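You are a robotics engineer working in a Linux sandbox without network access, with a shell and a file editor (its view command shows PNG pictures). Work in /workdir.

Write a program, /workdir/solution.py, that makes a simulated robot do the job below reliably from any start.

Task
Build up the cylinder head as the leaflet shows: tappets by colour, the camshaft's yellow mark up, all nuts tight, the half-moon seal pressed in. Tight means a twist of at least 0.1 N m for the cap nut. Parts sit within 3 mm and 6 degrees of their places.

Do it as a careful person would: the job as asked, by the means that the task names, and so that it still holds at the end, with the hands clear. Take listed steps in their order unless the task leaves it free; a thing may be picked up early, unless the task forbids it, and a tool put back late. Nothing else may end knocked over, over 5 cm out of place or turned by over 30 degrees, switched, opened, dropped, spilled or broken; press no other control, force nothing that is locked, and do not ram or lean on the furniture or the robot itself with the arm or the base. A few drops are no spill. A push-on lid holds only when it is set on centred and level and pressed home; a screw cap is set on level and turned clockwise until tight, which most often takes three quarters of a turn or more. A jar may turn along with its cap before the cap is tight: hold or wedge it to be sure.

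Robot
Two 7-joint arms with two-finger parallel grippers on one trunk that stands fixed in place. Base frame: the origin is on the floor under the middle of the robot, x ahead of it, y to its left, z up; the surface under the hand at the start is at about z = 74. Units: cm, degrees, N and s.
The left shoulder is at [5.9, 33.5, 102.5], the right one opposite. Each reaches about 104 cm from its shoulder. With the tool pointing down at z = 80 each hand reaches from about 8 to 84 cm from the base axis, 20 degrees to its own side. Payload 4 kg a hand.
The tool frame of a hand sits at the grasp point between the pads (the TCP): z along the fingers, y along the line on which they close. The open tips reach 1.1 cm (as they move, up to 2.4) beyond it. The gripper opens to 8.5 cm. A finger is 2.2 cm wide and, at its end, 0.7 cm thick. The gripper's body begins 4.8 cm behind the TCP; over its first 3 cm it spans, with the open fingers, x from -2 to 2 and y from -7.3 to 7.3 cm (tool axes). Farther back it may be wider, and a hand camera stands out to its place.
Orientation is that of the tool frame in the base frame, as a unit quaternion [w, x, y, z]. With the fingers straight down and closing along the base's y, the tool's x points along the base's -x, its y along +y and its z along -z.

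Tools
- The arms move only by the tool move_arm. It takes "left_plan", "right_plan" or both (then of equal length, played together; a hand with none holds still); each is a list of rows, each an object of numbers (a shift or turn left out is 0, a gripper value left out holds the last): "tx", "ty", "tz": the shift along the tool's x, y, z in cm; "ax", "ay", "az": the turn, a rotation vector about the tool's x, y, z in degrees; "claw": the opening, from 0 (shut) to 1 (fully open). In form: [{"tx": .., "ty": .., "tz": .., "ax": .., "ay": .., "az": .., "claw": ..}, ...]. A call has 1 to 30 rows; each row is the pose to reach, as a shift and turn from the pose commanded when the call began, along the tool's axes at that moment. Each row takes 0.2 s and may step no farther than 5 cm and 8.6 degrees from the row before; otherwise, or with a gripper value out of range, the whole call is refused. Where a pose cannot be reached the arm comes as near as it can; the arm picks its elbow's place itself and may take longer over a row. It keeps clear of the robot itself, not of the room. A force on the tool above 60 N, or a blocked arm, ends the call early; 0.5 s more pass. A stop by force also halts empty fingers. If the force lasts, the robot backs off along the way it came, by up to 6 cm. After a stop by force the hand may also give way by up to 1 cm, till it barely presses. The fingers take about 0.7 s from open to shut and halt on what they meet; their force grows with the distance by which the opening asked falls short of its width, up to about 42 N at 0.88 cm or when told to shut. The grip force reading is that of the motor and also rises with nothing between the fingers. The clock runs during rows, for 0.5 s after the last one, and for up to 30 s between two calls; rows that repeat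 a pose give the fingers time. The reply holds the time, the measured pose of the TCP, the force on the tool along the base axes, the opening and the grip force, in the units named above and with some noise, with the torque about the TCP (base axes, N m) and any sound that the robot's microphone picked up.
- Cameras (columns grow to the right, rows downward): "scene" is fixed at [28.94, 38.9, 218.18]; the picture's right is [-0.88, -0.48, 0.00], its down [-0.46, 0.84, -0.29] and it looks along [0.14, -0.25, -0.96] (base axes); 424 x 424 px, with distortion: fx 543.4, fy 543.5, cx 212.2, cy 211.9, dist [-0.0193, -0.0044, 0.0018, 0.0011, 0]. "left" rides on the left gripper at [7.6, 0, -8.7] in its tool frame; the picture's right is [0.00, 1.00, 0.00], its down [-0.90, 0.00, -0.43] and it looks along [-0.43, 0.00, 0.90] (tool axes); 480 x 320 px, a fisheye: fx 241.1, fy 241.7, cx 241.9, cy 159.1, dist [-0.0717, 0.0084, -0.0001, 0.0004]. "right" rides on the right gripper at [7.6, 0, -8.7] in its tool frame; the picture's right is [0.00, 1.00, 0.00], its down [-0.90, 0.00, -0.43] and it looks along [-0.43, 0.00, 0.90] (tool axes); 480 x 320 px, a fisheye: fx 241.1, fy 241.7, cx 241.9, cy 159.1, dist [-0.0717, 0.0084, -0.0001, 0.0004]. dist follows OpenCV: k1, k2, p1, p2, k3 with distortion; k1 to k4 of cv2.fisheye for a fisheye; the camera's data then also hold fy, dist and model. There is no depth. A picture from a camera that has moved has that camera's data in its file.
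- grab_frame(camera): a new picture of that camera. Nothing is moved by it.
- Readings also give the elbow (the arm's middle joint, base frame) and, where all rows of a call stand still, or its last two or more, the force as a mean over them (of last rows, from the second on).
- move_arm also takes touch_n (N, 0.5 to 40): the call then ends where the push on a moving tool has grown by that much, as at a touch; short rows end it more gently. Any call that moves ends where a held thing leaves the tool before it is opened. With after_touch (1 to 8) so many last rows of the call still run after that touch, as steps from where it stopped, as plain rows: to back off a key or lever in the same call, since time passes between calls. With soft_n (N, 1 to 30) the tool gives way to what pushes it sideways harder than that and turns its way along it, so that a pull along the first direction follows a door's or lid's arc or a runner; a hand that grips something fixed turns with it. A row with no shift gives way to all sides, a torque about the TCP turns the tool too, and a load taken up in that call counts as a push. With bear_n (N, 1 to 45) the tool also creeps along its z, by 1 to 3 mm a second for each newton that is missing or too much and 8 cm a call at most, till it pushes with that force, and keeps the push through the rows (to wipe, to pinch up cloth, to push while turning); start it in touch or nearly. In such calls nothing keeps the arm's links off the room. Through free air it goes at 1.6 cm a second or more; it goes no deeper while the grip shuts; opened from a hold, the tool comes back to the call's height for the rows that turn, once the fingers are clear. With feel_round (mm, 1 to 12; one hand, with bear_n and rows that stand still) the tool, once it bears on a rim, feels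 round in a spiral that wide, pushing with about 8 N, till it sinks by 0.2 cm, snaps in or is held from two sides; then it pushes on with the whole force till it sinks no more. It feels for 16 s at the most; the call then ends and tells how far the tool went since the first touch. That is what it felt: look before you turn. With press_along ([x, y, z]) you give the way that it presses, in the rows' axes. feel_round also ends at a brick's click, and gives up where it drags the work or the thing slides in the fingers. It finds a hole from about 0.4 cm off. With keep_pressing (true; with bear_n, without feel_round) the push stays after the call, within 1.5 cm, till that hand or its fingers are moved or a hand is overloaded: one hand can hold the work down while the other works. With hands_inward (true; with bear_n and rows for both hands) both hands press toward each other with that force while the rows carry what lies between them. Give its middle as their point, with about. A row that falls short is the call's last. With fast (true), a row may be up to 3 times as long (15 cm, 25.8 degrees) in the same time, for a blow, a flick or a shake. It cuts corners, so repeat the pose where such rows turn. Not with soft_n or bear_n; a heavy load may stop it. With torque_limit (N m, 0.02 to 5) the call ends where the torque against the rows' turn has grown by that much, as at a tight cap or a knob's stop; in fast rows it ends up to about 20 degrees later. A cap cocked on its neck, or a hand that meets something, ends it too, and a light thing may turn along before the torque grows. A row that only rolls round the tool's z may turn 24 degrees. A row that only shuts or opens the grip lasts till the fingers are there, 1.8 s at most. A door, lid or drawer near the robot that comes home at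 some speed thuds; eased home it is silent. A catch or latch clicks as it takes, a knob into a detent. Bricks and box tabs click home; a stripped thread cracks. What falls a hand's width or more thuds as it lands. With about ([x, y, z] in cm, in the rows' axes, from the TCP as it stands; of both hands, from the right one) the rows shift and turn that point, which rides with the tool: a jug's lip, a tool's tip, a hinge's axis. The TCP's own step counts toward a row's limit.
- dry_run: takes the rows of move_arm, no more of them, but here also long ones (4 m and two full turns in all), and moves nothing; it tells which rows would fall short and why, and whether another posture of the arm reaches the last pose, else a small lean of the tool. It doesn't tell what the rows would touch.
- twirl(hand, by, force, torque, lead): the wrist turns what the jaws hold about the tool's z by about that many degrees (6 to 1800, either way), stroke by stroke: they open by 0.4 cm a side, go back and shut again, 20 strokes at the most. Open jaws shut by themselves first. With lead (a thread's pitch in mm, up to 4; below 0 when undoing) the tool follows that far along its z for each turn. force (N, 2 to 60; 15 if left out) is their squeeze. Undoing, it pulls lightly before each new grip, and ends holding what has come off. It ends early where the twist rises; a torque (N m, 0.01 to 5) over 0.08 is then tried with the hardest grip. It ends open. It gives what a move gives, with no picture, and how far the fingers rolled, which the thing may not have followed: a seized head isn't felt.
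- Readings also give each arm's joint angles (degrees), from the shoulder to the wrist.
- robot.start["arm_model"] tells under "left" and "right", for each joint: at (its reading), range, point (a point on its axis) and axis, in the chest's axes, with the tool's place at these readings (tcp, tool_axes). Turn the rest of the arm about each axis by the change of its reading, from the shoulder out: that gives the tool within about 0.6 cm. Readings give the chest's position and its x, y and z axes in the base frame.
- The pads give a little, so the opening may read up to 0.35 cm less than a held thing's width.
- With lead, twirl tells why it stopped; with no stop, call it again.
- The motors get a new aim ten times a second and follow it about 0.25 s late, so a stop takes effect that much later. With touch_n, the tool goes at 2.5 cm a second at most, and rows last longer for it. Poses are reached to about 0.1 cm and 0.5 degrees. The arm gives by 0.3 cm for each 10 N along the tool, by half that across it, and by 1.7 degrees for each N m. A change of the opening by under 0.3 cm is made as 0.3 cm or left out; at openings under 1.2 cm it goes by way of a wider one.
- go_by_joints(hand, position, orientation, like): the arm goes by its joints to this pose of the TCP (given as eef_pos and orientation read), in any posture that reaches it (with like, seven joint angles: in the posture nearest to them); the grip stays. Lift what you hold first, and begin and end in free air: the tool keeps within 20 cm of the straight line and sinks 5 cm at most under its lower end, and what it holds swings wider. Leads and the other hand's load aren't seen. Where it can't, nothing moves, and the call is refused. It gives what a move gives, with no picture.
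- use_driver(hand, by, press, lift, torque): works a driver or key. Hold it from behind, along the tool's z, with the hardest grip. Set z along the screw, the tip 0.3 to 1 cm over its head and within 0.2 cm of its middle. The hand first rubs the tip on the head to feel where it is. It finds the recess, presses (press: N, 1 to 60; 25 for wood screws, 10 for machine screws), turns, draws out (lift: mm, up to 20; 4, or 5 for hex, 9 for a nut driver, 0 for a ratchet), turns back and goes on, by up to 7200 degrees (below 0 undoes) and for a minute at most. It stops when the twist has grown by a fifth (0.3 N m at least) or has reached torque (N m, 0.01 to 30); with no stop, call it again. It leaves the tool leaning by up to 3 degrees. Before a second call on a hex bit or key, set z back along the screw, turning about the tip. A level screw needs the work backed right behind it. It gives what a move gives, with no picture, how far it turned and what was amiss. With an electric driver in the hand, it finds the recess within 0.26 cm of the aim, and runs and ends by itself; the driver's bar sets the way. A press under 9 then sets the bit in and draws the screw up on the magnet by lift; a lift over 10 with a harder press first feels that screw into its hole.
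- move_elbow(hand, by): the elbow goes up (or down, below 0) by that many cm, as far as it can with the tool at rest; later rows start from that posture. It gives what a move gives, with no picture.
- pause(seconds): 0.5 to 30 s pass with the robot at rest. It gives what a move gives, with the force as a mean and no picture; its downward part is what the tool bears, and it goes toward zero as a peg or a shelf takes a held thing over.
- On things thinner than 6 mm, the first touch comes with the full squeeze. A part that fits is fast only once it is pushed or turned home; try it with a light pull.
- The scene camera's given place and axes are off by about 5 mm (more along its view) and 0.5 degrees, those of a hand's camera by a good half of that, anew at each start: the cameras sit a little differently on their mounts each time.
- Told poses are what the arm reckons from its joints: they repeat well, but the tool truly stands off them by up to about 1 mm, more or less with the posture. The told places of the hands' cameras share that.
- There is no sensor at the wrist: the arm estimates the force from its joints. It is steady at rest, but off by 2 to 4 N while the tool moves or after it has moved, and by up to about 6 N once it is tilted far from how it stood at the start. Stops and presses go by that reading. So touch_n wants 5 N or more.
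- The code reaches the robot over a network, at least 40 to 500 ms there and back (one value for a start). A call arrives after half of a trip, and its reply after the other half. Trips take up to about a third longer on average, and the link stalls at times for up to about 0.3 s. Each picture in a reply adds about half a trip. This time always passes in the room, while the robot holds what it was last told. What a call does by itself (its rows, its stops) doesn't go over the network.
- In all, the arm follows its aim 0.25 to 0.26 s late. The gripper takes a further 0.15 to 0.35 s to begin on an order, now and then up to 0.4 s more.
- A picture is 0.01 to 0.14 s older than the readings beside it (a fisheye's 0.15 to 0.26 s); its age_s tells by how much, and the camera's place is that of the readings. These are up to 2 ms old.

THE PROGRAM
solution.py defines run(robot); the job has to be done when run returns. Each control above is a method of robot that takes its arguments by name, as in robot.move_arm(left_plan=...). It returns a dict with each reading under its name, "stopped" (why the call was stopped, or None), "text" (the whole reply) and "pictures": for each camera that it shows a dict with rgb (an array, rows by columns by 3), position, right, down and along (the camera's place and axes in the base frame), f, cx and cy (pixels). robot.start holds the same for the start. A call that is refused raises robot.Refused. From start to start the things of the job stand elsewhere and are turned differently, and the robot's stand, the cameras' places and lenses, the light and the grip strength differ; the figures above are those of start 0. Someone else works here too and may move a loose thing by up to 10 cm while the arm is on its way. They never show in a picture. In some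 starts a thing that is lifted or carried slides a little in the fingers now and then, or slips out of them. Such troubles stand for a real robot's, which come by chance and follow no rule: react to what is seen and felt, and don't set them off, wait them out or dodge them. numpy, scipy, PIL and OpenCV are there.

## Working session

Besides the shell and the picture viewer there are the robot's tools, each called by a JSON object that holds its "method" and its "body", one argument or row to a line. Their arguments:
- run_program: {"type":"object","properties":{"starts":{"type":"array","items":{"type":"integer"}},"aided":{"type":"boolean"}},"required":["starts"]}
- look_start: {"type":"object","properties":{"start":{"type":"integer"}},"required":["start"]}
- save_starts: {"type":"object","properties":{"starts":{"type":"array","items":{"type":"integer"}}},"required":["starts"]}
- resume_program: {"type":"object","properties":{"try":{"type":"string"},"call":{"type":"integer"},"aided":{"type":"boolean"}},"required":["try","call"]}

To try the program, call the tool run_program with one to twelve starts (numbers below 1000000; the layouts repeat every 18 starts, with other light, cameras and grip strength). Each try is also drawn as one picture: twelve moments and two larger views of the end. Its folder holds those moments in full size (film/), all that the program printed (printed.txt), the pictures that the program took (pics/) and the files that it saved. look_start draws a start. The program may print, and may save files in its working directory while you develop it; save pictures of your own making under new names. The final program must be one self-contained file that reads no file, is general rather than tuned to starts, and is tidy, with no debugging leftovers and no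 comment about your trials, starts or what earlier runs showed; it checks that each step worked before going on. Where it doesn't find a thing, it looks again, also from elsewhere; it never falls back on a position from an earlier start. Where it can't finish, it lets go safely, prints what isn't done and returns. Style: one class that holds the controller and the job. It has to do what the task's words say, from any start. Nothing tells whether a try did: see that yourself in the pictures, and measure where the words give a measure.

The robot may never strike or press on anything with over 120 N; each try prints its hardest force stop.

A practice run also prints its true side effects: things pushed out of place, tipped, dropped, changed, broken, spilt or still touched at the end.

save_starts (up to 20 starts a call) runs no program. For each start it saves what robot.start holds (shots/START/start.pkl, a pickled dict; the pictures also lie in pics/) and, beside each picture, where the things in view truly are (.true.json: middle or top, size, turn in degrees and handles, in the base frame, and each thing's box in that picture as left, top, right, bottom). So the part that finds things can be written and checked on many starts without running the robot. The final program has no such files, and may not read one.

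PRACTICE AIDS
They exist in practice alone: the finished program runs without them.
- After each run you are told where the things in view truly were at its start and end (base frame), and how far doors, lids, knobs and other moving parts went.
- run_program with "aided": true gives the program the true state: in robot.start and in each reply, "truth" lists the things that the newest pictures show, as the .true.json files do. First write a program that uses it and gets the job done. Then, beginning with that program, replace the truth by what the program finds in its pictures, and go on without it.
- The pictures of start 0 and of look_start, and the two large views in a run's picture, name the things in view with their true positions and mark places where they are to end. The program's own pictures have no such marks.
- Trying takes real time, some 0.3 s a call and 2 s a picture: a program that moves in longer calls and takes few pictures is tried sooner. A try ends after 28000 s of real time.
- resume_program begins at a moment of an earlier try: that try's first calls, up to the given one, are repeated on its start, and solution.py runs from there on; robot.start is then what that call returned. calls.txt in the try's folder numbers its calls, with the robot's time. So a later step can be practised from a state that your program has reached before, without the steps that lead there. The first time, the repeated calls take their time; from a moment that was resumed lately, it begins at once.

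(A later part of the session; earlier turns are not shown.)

View /workdir/v/a.png

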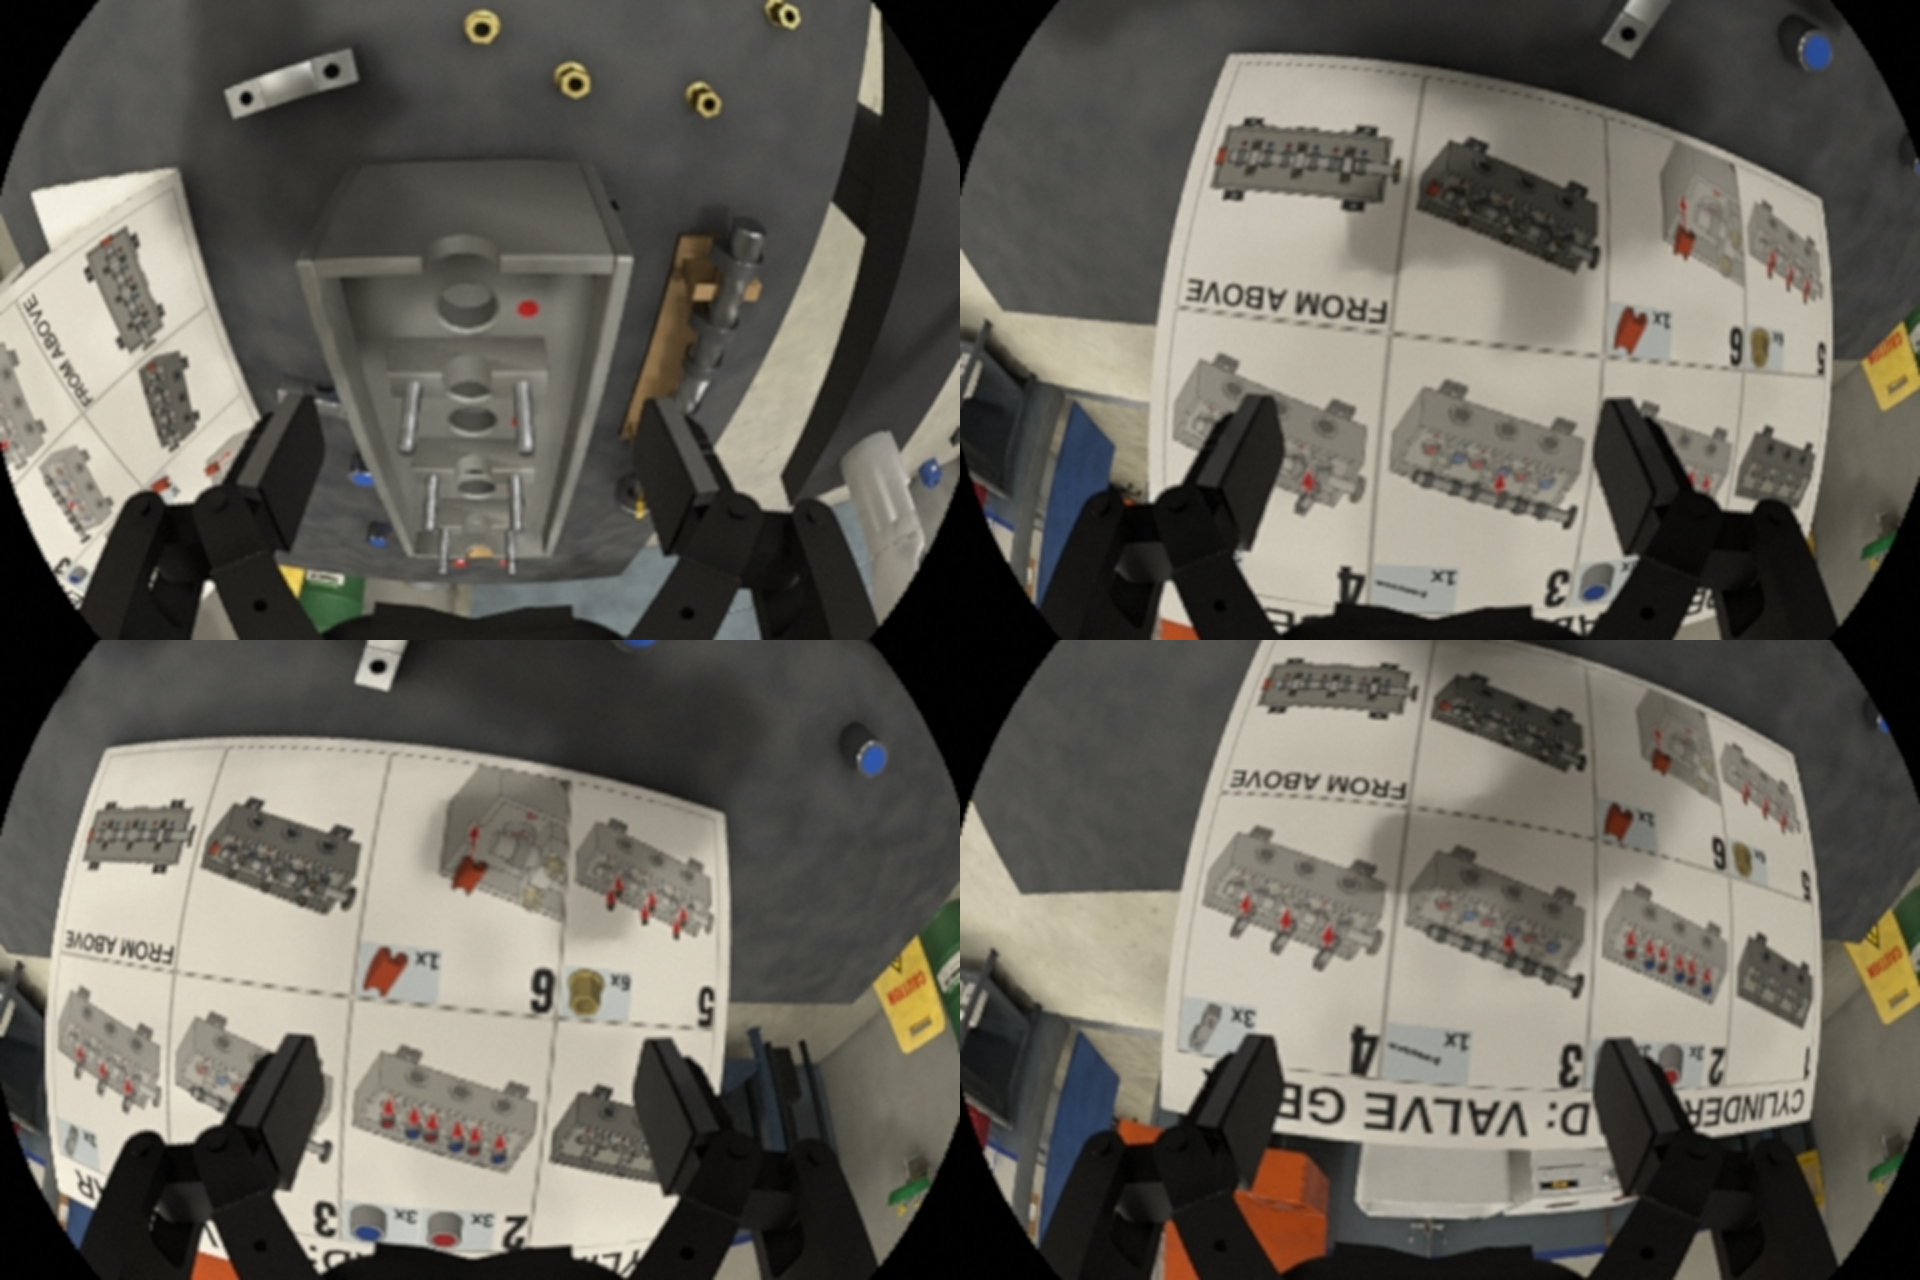

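View /workdir/v/b.png

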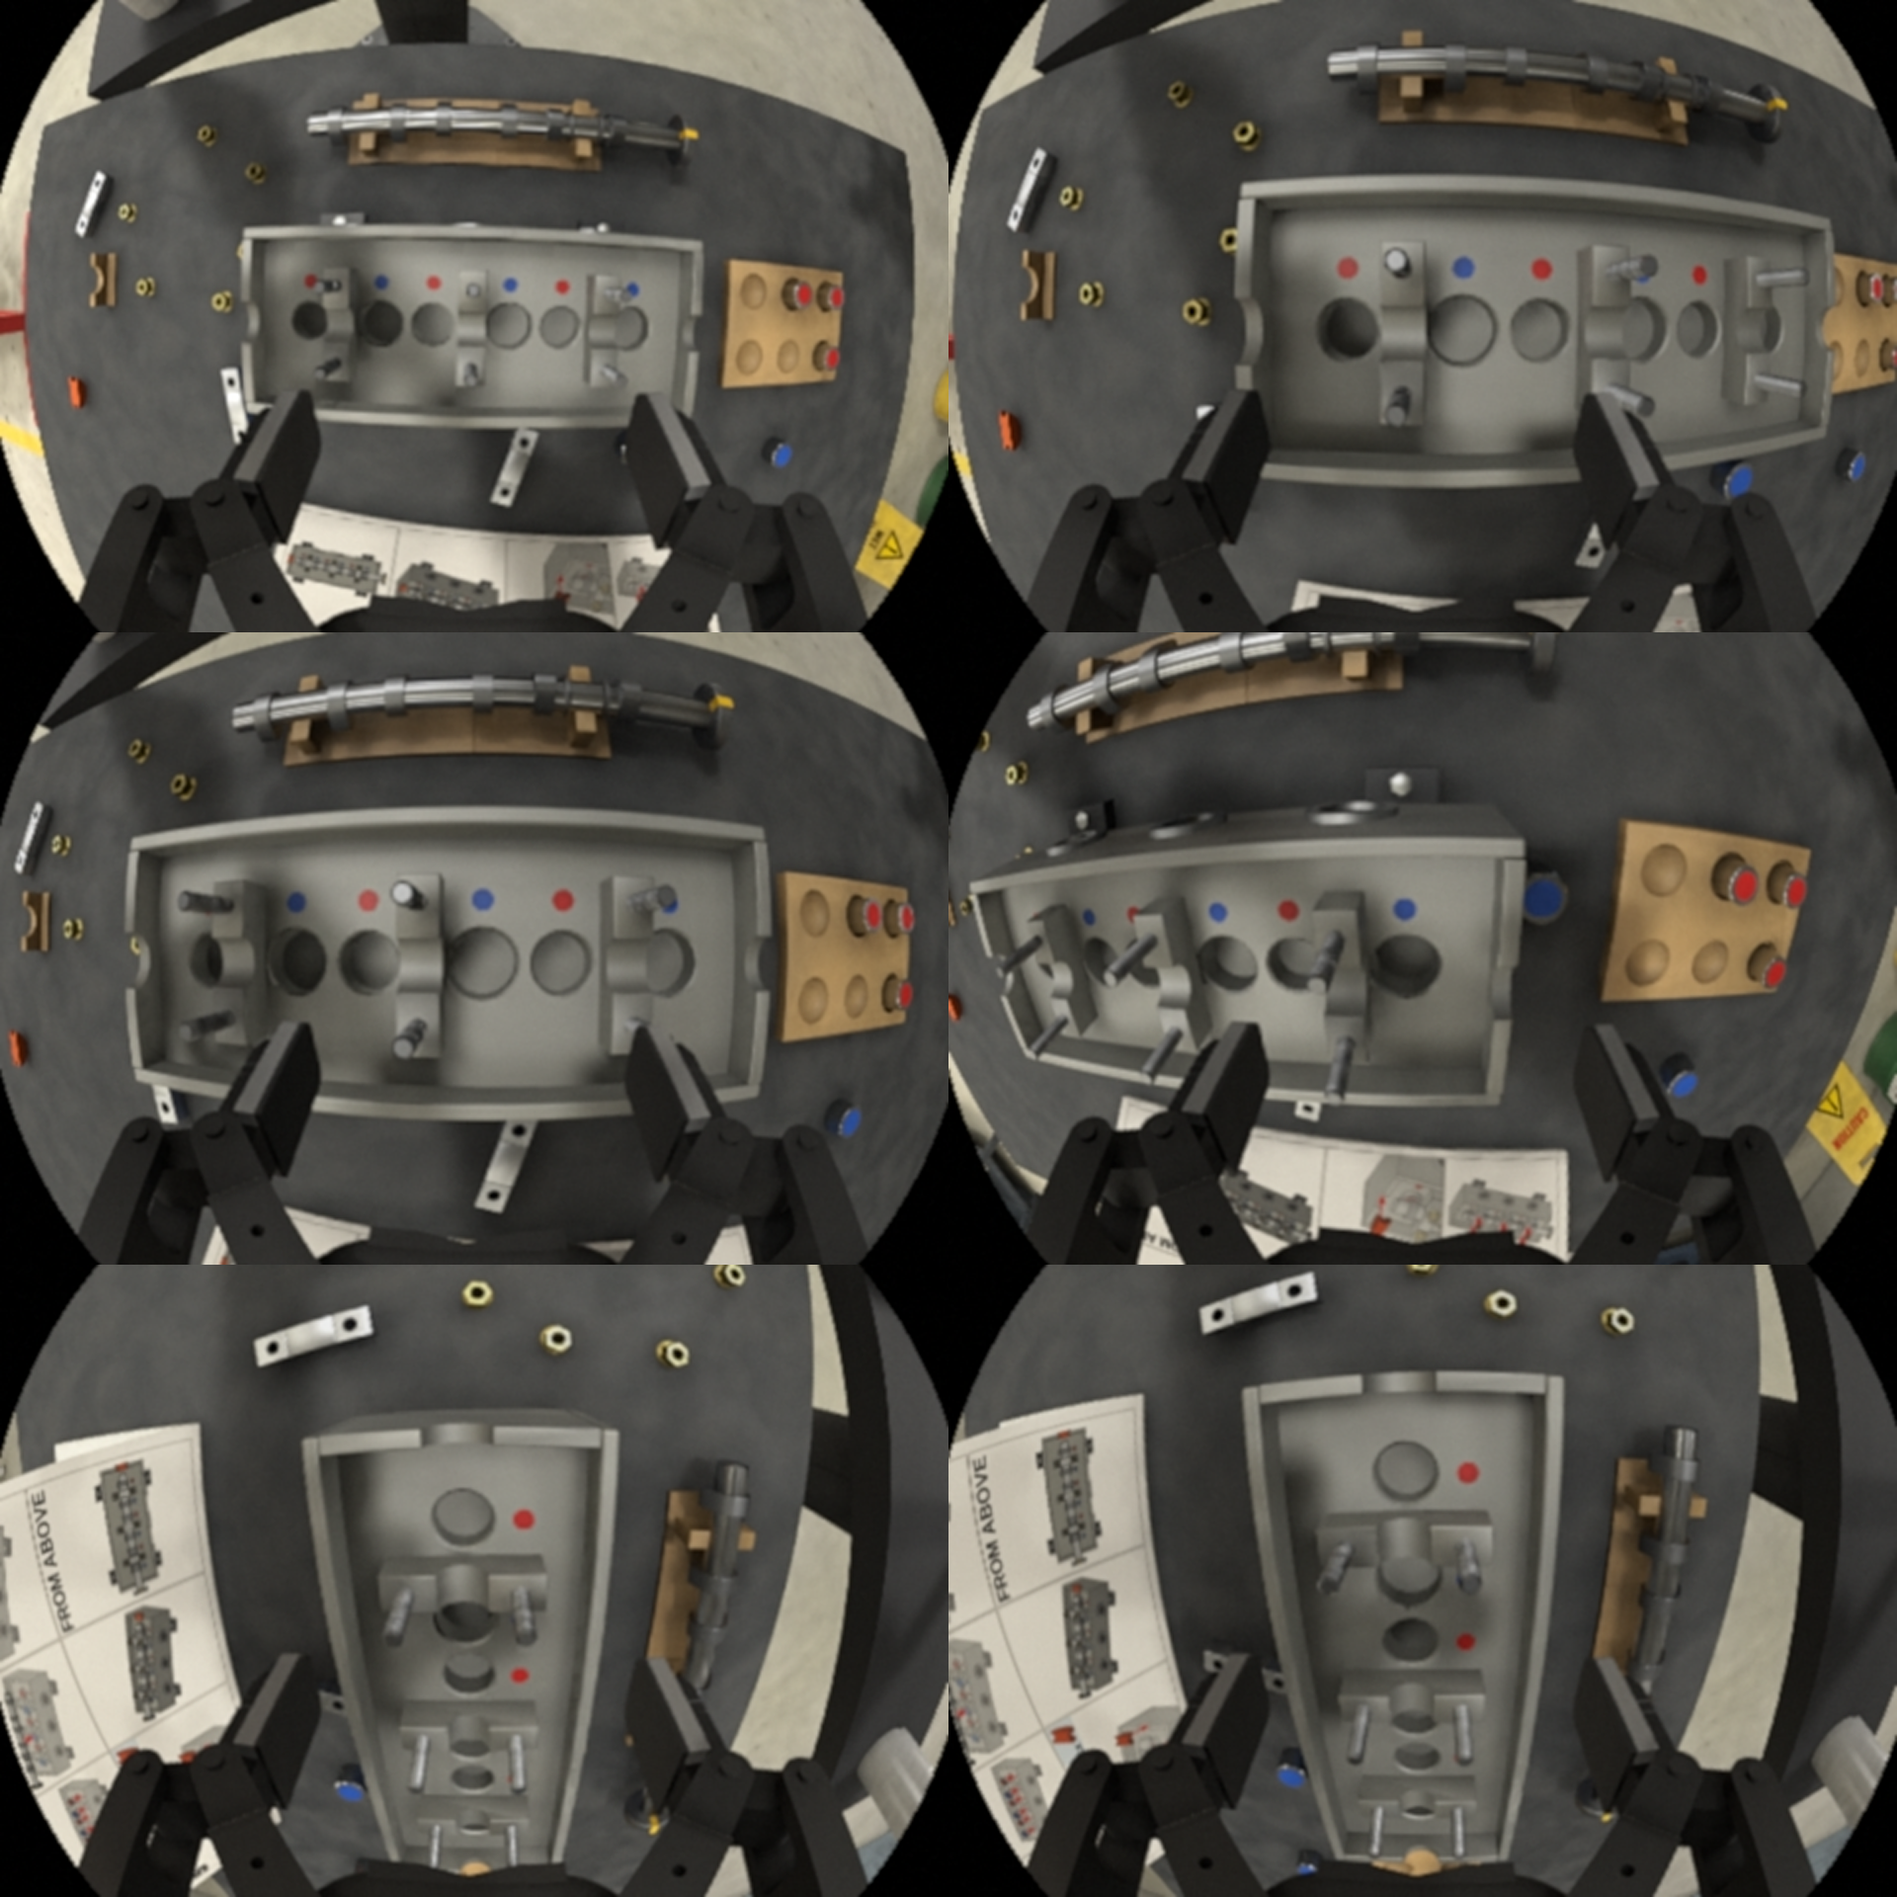

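View /workdir/v/c.png

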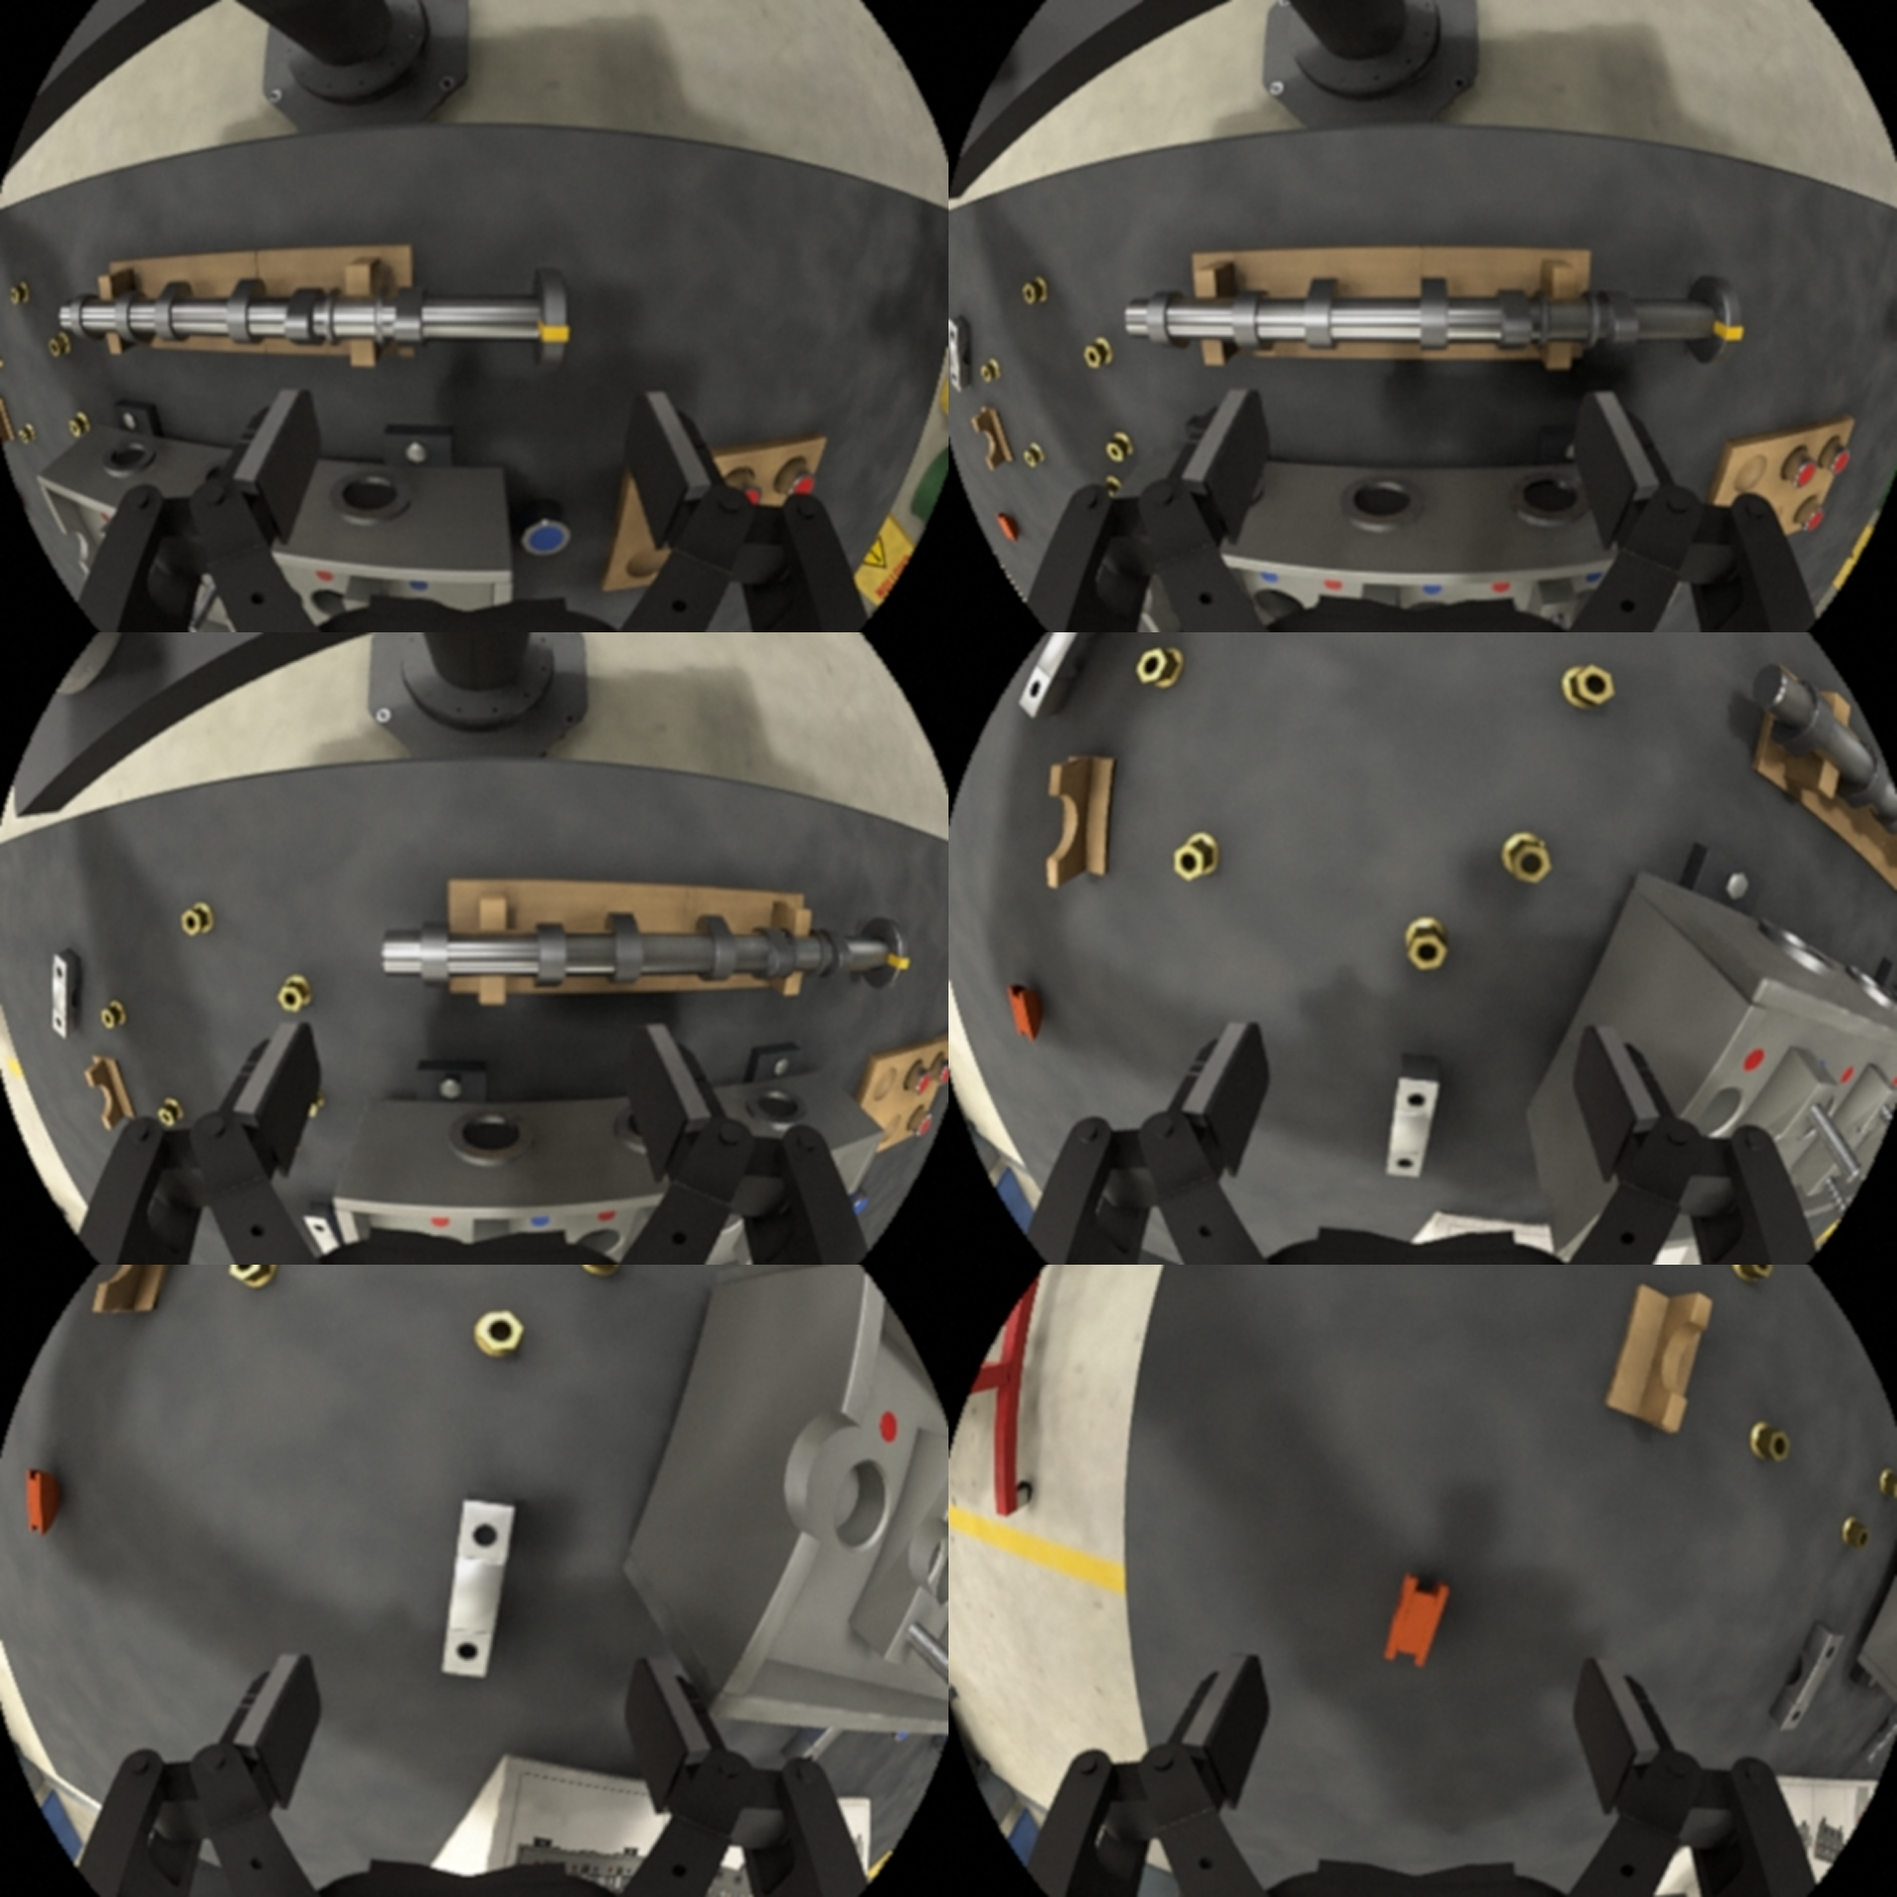

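```bash
cd /workdir; cat > geo.py <<'E'
import numpy as np, cv2, pickle
from scipy.spatial.transform import Rotation as Rot
from scipy.optimize import least_squares
np.set_printoptions(precision=3,suppress=True,linewidth=170)
class Cam:
    def __init__(s,p,corr=None):
        s.p=p; s.rgb=p['rgb']; s.C=np.array(p['position'],float)
        M=np.array([p['right'],p['down'],p['along']],float).T
        u,_,vt=np.linalg.svd(M); s.R=u@vt
        s.k=np.array(p['dist']); s.f=np.array([p['f'],p['fy']]); s.c=np.array([p['cx'],p['cy']])
        if corr is not None:
            s.C=s.C+s.R@corr[:3]; s.R=s.R@Rot.from_rotvec(corr[3:6],degrees=True).as_matrix()
    def proj(s,X):
        q=(np.asarray(X,float)-s.C)@s.R
        r=np.hypot(q[...,0],q[...,1])+1e-12; t=np.arctan2(r,q[...,2]); t2=t*t; k=s.k
        d=t*(1+t2*(k[0]+t2*(k[1]+t2*(k[2]+t2*k[3]))))
        return q[...,:2]*(d/r)[...,None]*s.f+s.c
    def ray(s,uv):
        m=(np.asarray(uv,float)-s.c)/s.f; d=np.hypot(m[...,0],m[...,1])+1e-12; t=d.copy(); k=s.k
        for _ in range(12):
            t2=t*t; t=d/(1+t2*(k[0]+t2*(k[1]+t2*(k[2]+t2*k[3]))))
        return np.concatenate([m*(np.sin(t)/d)[...,None],np.cos(t)[...,None]],-1)@s.R.T
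    def at(s,uv,z):
        r=s.ray(uv); return s.C+r*((z-s.C[2])/r[...,2])[...,None]
    def warp(s,X):
        m=s.proj(X).astype(np.float32); return cv2.remap(s.rgb,m[...,0],m[...,1],cv2.INTER_CUBIC)
def tri(cams,uvs):
    A=np.zeros((3,3));b=np.zeros(3)
    for c,u in zip(cams,uvs):
        r=c.ray(u);P=np.eye(3)-np.outer(r,r);A+=P;b+=P@c.C
    return np.linalg.solve(A,b)
def save(fn,rgb): cv2.imwrite(fn,np.ascontiguousarray(rgb[...,::-1]))
E
cat > a1.py <<'E'
from geo import *
P=pickle.load(open('runs/003_start0/views.pkl','rb'))
for tag,p,(x,R) in P[:6]:
    c=Cam(p); print(tag,R.T@(c.C-x),Rot.from_matrix(R.T@c.R).as_rotvec(degrees=True),p['age_s'])
for s in range(18):
    d=pickle.load(open(f'shots/{s}/start.pkl','rb'))
    o=[]
    for h in('left','right'):
        w,x,y,z=d[h+'_orientation'];R=Rot.from_quat([x,y,z,w]).as_matrix();c=Cam(d['pictures'][h])
        o+=[R.T@(c.C-d[h+'_eef_pos']),Rot.from_matrix(R.T@c.R).as_rotvec(degrees=True)]
    print(s,*o,c.f,c.c,c.k)
def dots(c):
    im=c.rgb.astype(float); out=[]
    for col,sc in (('r',im[...,0]-(im[...,1]+im[...,2])/2),('b',im[...,2]-(im[...,1]+im[...,0])/2)):
        n,lab,st,ce=cv2.connectedComponentsWithStats((sc>35).astype(np.uint8))
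        for i in range(1,n):
            if st[i,4]<8: continue
            m=cv2.dilate((lab==i).astype(np.uint8),np.ones((5,5)))>0
            ring=(cv2.dilate(m.astype(np.uint8),np.ones((3,3)))>0)&~m
            w=np.clip(sc-np.median(sc[ring]),0,None)*m; w[w<.15*w.max()]=0
            yy,xx=np.nonzero(w); u=np.array([xx@w[yy,xx],yy@w[yy,xx]])/w.sum()
            X=c.at(u,80.); 
            if 46<X[0]<60 and -18<X[1]<14: out.append((col,u,X,st[i,4]))
    return out
if __name__=='__main__':
  for tag,p,_ in P[:10]:
    print(tag,[(a,X[:2].round(1).tolist(),int(n)) for a,u,X,n in dots(Cam(p))])
E
python3 a1.py
```

```text
top [ 7.631 -0.021 -8.47 ] [-20.047 -19.981  88.299] 0.185
top-10 [ 7.605  0.089 -8.374] [-20.048 -20.025  88.34 ] 0.168
top0 [ 7.588 -0.055 -8.496] [-20.074 -19.806  88.319] 0.191
top10 [ 7.637  0.008 -8.642] [-19.867 -20.014  88.25 ] 0.178
obl10 [ 7.647  0.06  -8.553] [-20.03  -19.773  88.315] 0.182
obl0 [ 7.536  0.019 -8.521] [-19.781 -19.991  88.327] 0.188
0 [ 7.573 -0.01  -8.645] [-19.943 -19.938  88.321] [ 7.623  0.012 -8.455] [-19.943 -19.94   88.256] [241.1 241.7] [241.9 159.1] [-0.072  0.008 -0.     0.   ]
1 [ 7.59 -0.01 -8.61] [-20.062 -20.02   88.323] [ 7.6    0.012 -8.48 ] [-20.09  -20.028  88.318] [241.1 241.7] [241.9 159.1] [-0.072  0.008 -0.     0.   ]
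2 [ 7.59  -0.025 -8.64 ] [-19.944 -19.915  88.404] [ 7.603  0.007 -8.505] [-19.867 -19.956  88.389] [241.1 241.7] [241.9 159.1] [-0.072  0.008 -0.     0.   ]
3 [ 7.607 -0.035 -8.625] [-19.938 -19.973  88.236] [ 7.62  0.04 -8.49] [-19.902 -19.971  88.337] [241.1 241.7] [241.9 159.1] [-0.072  0.008 -0.     0.   ]
4 [ 7.61  0.01 -8.65] [-20.066 -19.987  88.36 ] [ 7.613 -0.005 -8.525] [-20.049 -19.941  88.446] [241.1 241.7] [241.9 159.1] [-0.072  0.008 -0.     0.   ]
5 [ 7.645  0.021 -8.639] [-20.059 -20.     88.526] [ 7.583  0.03  -8.485] [-20.046 -19.861  88.557] [241.1 241.7] [241.9 159.1] [-0.072  0.008 -0.     0.   ]
6 [ 7.6   -0.025 -8.63 ] [-19.967 -19.988  88.389] [ 7.593  0.007 -8.465] [-19.873 -19.938  88.352] [241.1 241.7] [241.9 159.1] [-0.072  0.008 -0.     0.   ]
7 [ 7.613  0.003 -8.645] [-19.979 -19.958  88.404] [ 7.583  0.042 -8.495] [-19.89  -19.998  88.312] [241.1 241.7] [241.9 159.1] [-0.072  0.008 -0.     0.   ]
8 [ 7.617 -0.013 -8.595] [-19.984 -19.998  88.346] [ 7.6   0.01 -8.47] [-19.988 -19.965  88.378] [241.1 241.7] [241.9 159.1] [-0.072  0.008 -0.     0.   ]
9 [ 7.63 -0.01 -8.63] [-19.9   -19.946  88.395] [ 7.643  0.018 -8.475] [-19.891 -19.926  88.417] [241.1 241.7] [241.9 159.1] [-0.072  0.008 -0.     0.   ]
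10 [ 7.63  -0.025 -8.63 ] [-19.955 -19.976  88.439] [ 7.61  -0.028 -8.5  ] [-19.954 -20.003  88.456] [241.1 241.7] [241.9 159.1] [-0.072  0.008 -0.     0.   ]
11 [ 7.603 -0.04  -8.615] [-20.047 -19.835  88.345] [ 7.6    0.023 -8.46 ] [-19.968 -19.847  88.409] [241.1 241.7] [241.9 159.1] [-0.072  0.008 -0.     0.   ]
12 [ 7.62  -0.007 -8.62 ] [-20.091 -19.948  88.339] [ 7.6  -0.02 -8.52] [-20.031 -20.027  88.33 ] [241.1 241.7] [241.9 159.1] [-0.072  0.008 -0.     0.   ]
13 [ 7.64  -0.001 -8.62 ] [-19.968 -19.982  88.424] [ 7.743  0.021 -8.455] [-19.908 -19.957  88.374] [241.1 241.7] [241.9 159.1] [-0.072  0.008 -0.     0.   ]
14 [ 7.63 -0.03 -8.65] [-19.924 -19.976  88.239] [ 7.65  0.02 -8.5 ] [-19.963 -19.982  88.283] [241.1 241.7] [241.9 159.1] [-0.072  0.008 -0.     0.   ]
15 [ 7.603 -0.025 -8.655] [-19.896 -19.987  88.428] [ 7.63  -0.005 -8.51 ] [-19.952 -19.977  88.326] [241.1 241.7] [241.9 159.1] [-0.072  0.008 -0.     0.   ]
16 [ 7.62  0.   -8.64] [-19.905 -19.985  88.424] [ 7.613  0.017 -8.505] [-19.836 -19.998  88.379] [241.1 241.7] [241.9 159.1] [-0.072  0.008 -0.     0.   ]
17 [ 7.634 -0.035 -8.62 ] [-20.052 -20.086  88.389] [ 7.613 -0.023 -8.505] [-19.921 -20.047  88.349] [241.1 241.7] [241.9 159.1] [-0.072  0.008 -0.     0.   ]
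top [('r', [49.6, -15.2], 33), ('r', [52.0, -6.3], 54), ('r', [54.4, 2.7], 55), ('b', [51.0, -9.9], 13), ('b', [53.4, -1.0], 31), ('b', [55.8, 8.0], 20)]
top-10 [('r', [49.5, -14.9], 97), ('r', [52.0, -5.7], 108), ('r', [54.5, 3.4], 73), ('b', [51.0, -9.5], 73)]
top0 [('r', [51.8, -6.6], 100), ('r', [54.3, 2.6], 114), ('b', [53.3, -1.1], 72), ('b', [50.8, -10.3], 31), ('b', [56.0, 8.1], 13)]
top10 [('r', [54.2, 2.5], 118), ('r', [51.7, -6.7], 99), ('b', [53.2, -1.2], 75), ('b', [55.7, 8.0], 64), ('b', [50.7, -10.5], 25)]
obl10 [('r', [54.8, 1.7], 91), ('r', [52.1, -7.6], 27), ('b', [57.4, 13.6], 220), ('b', [56.3, 7.1], 77), ('b', [53.8, -2.1], 54)]
obl0 [('r', [52.5, -6.7], 100), ('r', [55.0, 2.5], 110), ('r', [49.9, -16.0], 35), ('b', [54.0, -1.3], 85), ('b', [51.5, -10.5], 36), ('b', [56.5, 8.0], 56)]
obl-10 [('r', [50.4, -15.1], 108), ('r', [52.9, -5.9], 107), ('r', [55.4, 3.4], 79), ('b', [51.9, -9.6], 77), ('b', [54.4, -0.4], 63)]
end-10 [('r', [50.0, -13.9], 114), ('r', [52.4, -4.8], 72)]
end0 [('r', [49.9, -14.1], 111), ('r', [52.4, -4.9], 74)]
endlow [('r', [50.2, -13.0], 94)]
```

```bash
cd /workdir; cat > a2.py <<'E'
from geo import *
import io,contextlib
with contextlib.redirect_stdout(io.StringIO()):
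    from a1 import dots
P=pickle.load(open('runs/003_start0/views.pkl','rb'))
ax=np.array([np.sin(np.radians(15)),np.cos(np.radians(15))])
obs=[]
for i,(tag,p,_) in enumerate(P[:10]):
    for a,u,X,n in dots(Cam(p)):
        t=(X[:2]-[49.9,-15])@ax
        k=2*int(round(t/9.6)) if a=='r' else 2*int(round((t-5.3)/9.6))+1
        if n>50 and n<200: obs.append((i,k,u))
def res(v):
    X=v[6:].reshape(6,3)
    return np.concatenate([Cam(P[i][1],v[:6]).proj(X[k])-u for i,k,u in obs]+[v[:6]/3])
v0=np.r_[np.zeros(6),np.array([[*(np.array([49.9,-15])+ax*4.8*k),80] for k in range(6)]).ravel()]
r=least_squares(res,v0,loss='soft_l1',f_scale=.3)
print(r.x[:6]);X=r.x[6:].reshape(6,3);print(X, (X[:,:2]-X[0,:2])@ax, (X[:,:2]-X[0,:2])@[ax[1],-ax[0]])
for o,e in zip(obs,r.fun[:-6].reshape(-1,2)): print(o[:2],e.round(2),end='; ')
print(np.sqrt(np.diag(np.linalg.inv(r.jac.T@r.jac)))[:9]*.3)
pickle.dump((r.x[:6],X),open('v/cal0.pkl','wb'))
E
python3 a2.py
```

```text
[ 0.176 -0.05  -0.056 -0.128 -0.094 -0.255]
[[ 49.828 -14.505  81.792]
 [ 51.165  -9.478  81.846]
 [ 52.082  -6.042  81.82 ]
 [ 53.424  -1.011  81.762]
 [ 54.343   2.453  81.746]
 [ 55.688   7.52   81.729]] [ 0.     5.202  8.758 13.965 17.549 22.791] [ 0.    -0.009 -0.013 -0.019 -0.028 -0.04 ]
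(0, 2) [0.12 0.06]; (0, 4) [ 0.13 -0.04]; (1, 0) [0.17 0.04]; (1, 2) [0.11 0.01]; (1, 4) [-0.01  0.08]; (1, 1) [ 0.11 -0.  ]; (2, 2) [ 0.08 -0.31]; (2, 4) [ 0.24 -0.29]; (2, 3) [ 0.35 -0.26]; (3, 4) [-0.06  0.27]; (3, 2) [0.29 0.07]; (3, 3) [0.16 0.28]; (3, 5) [-0.45  0.06]; (4, 4) [-0.24 -0.11]; (4, 5) [ 0.01 -0.24]; (4, 3) [-0.37 -0.14]; (5, 2) [-0.33  0.64]; (5, 4) [0.13 0.5 ]; (5, 3) [-0.03  0.43]; (5, 5) [0.39 0.23]; (6, 0) [-0.24 -0.15]; (6, 2) [-0.17 -0.09]; (6, 4) [-0.26 -0.38]; (6, 1) [-0.1 -0. ]; (6, 3) [-0.25 -0.16]; (7, 0) [-0.14  0.01]; (7, 2) [0.04 0.04]; (8, 0) [ 0.06 -0.04]; (8, 2) [ 0.04 -0.15]; (9, 0) [-0.03  0.09]; [0.062 0.066 0.054 0.153 0.152 0.075 0.021 0.021 0.054]
```

```bash
cd /workdir; cat > a3.py <<'E'
from geo import *
import sys
P=pickle.load(open('runs/003_start0/views.pkl','rb'))
corr,X=pickle.load(open('v/cal0.pkl','rb'))
cams=[Cam(p,corr) for _,p,_ in P]
U=X[5]-X[0];U[2]=0;U/=np.linalg.norm(U);V=np.array([U[1],-U[0],0]);Z=np.array([0,0,1.])
O=X.mean(0)+V*2.8;O[2]=0
def W(u,v,z): 
    u,v,z=np.broadcast_arrays(u,v,z); return O+u[...,None]*U+v[...,None]*V+z[...,None]*Z
def Hf(X): return np.array([(X-O)@U,(X-O)@V,X[2]])
def view(i,a,b,f,s=40,grid=1):
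    A,Bv=np.meshgrid(np.arange(a[0],a[1],1/s),np.arange(b[0],b[1],1/s))
    im=cams[i].warp(f(A,Bv)).copy()
    im=np.clip((im.astype(float)-30)*1.6,0,255).astype(np.uint8)
    for x in range(int(np.ceil(a[0])),int(a[1])+1,grid):
        for y in range(int(np.ceil(b[0])),int(b[1])+1,grid):
            cv2.circle(im,(round((x-a[0])*s),round((y-b[0])*s)),1,(0,255,0) if x%5 and y%5 else (255,255,0),-1)
        cv2.putText(im,str(x),(round((x-a[0])*s)-5,10),0,.35,(255,255,0))
    for y in range(int(np.ceil(b[0])),int(b[1])+1,grid): cv2.putText(im,str(y),(0,round((y-b[0])*s)+3),0,.35,(255,255,0))
    return im
if __name__=='__main__':
    print(O,U)
    save('v/a.png',np.vstack([np.hstack([view(i,(-18,0),(-8,8),lambda a,b:W(a,b,z)) for z in (81.78,84.2)]) for i in (1,6)]))
E
python3 a3.py
```

```text
[55.461 -4.231  0.   ] [0.257 0.966 0.   ]
```

View /workdir/v/a.png

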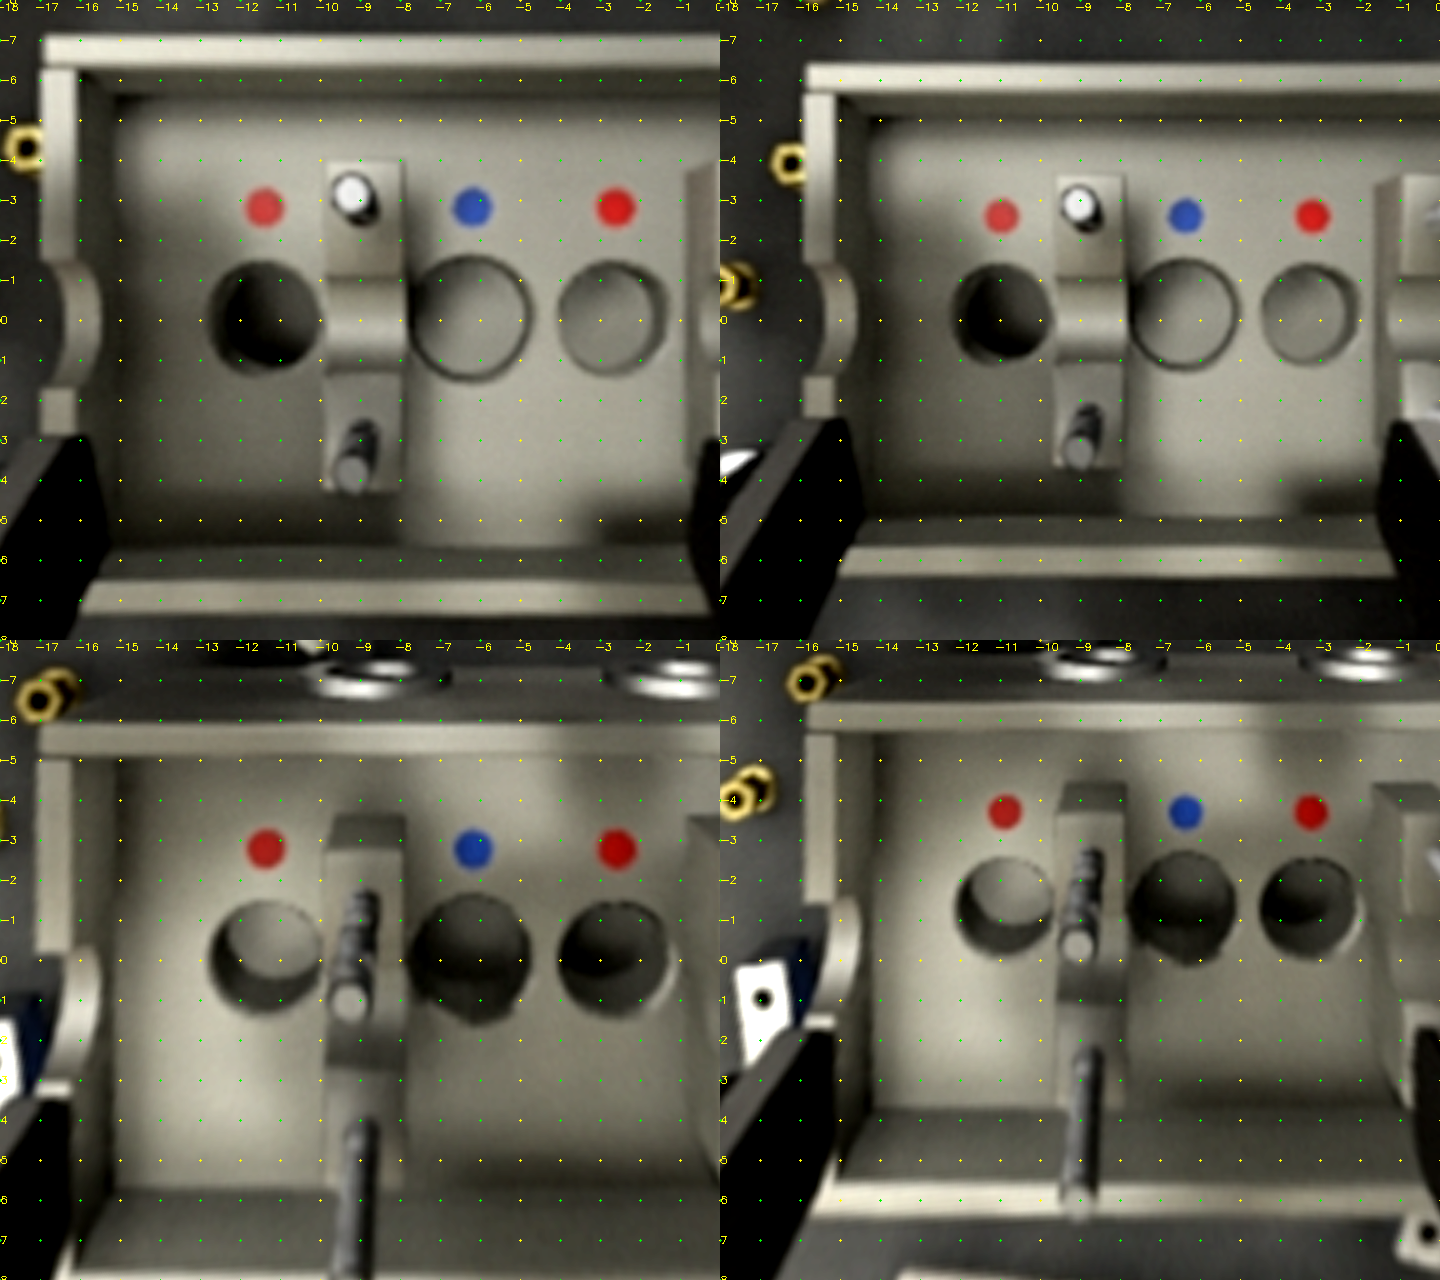

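```bash
cd /workdir; cat > a4.py <<'E'
from a3 import *
def T(*o): return Hf(tri([cams[i] for i,*_ in o],[cams[i].proj(W(a,b,z)) for i,a,b,z in o]))
print('stud tips',T((1,-9.0,-2.8,84.2),(6,-9.05,-.35,84.2)),T((1,-8.95,3.3,84.2),(6,-9.05,6.1,84.2)))
print('saddle corner',T((1,-9.65,-3.62,84.2),(6,-9.65,-3.65,84.2)))
print([ (i,P[i][0]) for i in range(len(P))])
# camshaft frame
O2=np.array([40.5,2.0,0])
def W2(u,v,z):
    u,v,z=np.broadcast_arrays(u,v,z); return O2+u[...,None]*U+v[...,None]*V+z[...,None]*Z
ims=[view(i,(-19,19),(-3.5,3.5),lambda a,b:W2(a,b,77.4)) for i in (14,15,16,2)]
ims+=[np.hstack([view(9,(-9.5,9.5),(-4,8),lambda a,b:W(-16+0*a,-a,84-b)),view(9,(-9.5,9.5),(-6,6),lambda a,b:W(-9.7+0*a,-a,84-b))])]
save('v/a.png',np.vstack(ims))
E
python3 a4.py
```

```text
stud tips [-8.747 -2.438 87.779] [-8.715  2.457 87.938]
saddle corner [-9.656 -3.628 84.143]
[(0, 'top'), (1, 'top-10'), (2, 'top0'), (3, 'top10'), (4, 'obl10'), (5, 'obl0'), (6, 'obl-10'), (7, 'end-10'), (8, 'end0'), (9, 'endlow'), (10, 'leaf'), (11, 'leaf'), (12, 'leaf'), (13, 'leaf'), (14, 'cam'), (15, 'cam'), (16, 'cam'), (17, 'part'), (18, 'part'), (19, 'part')]
```

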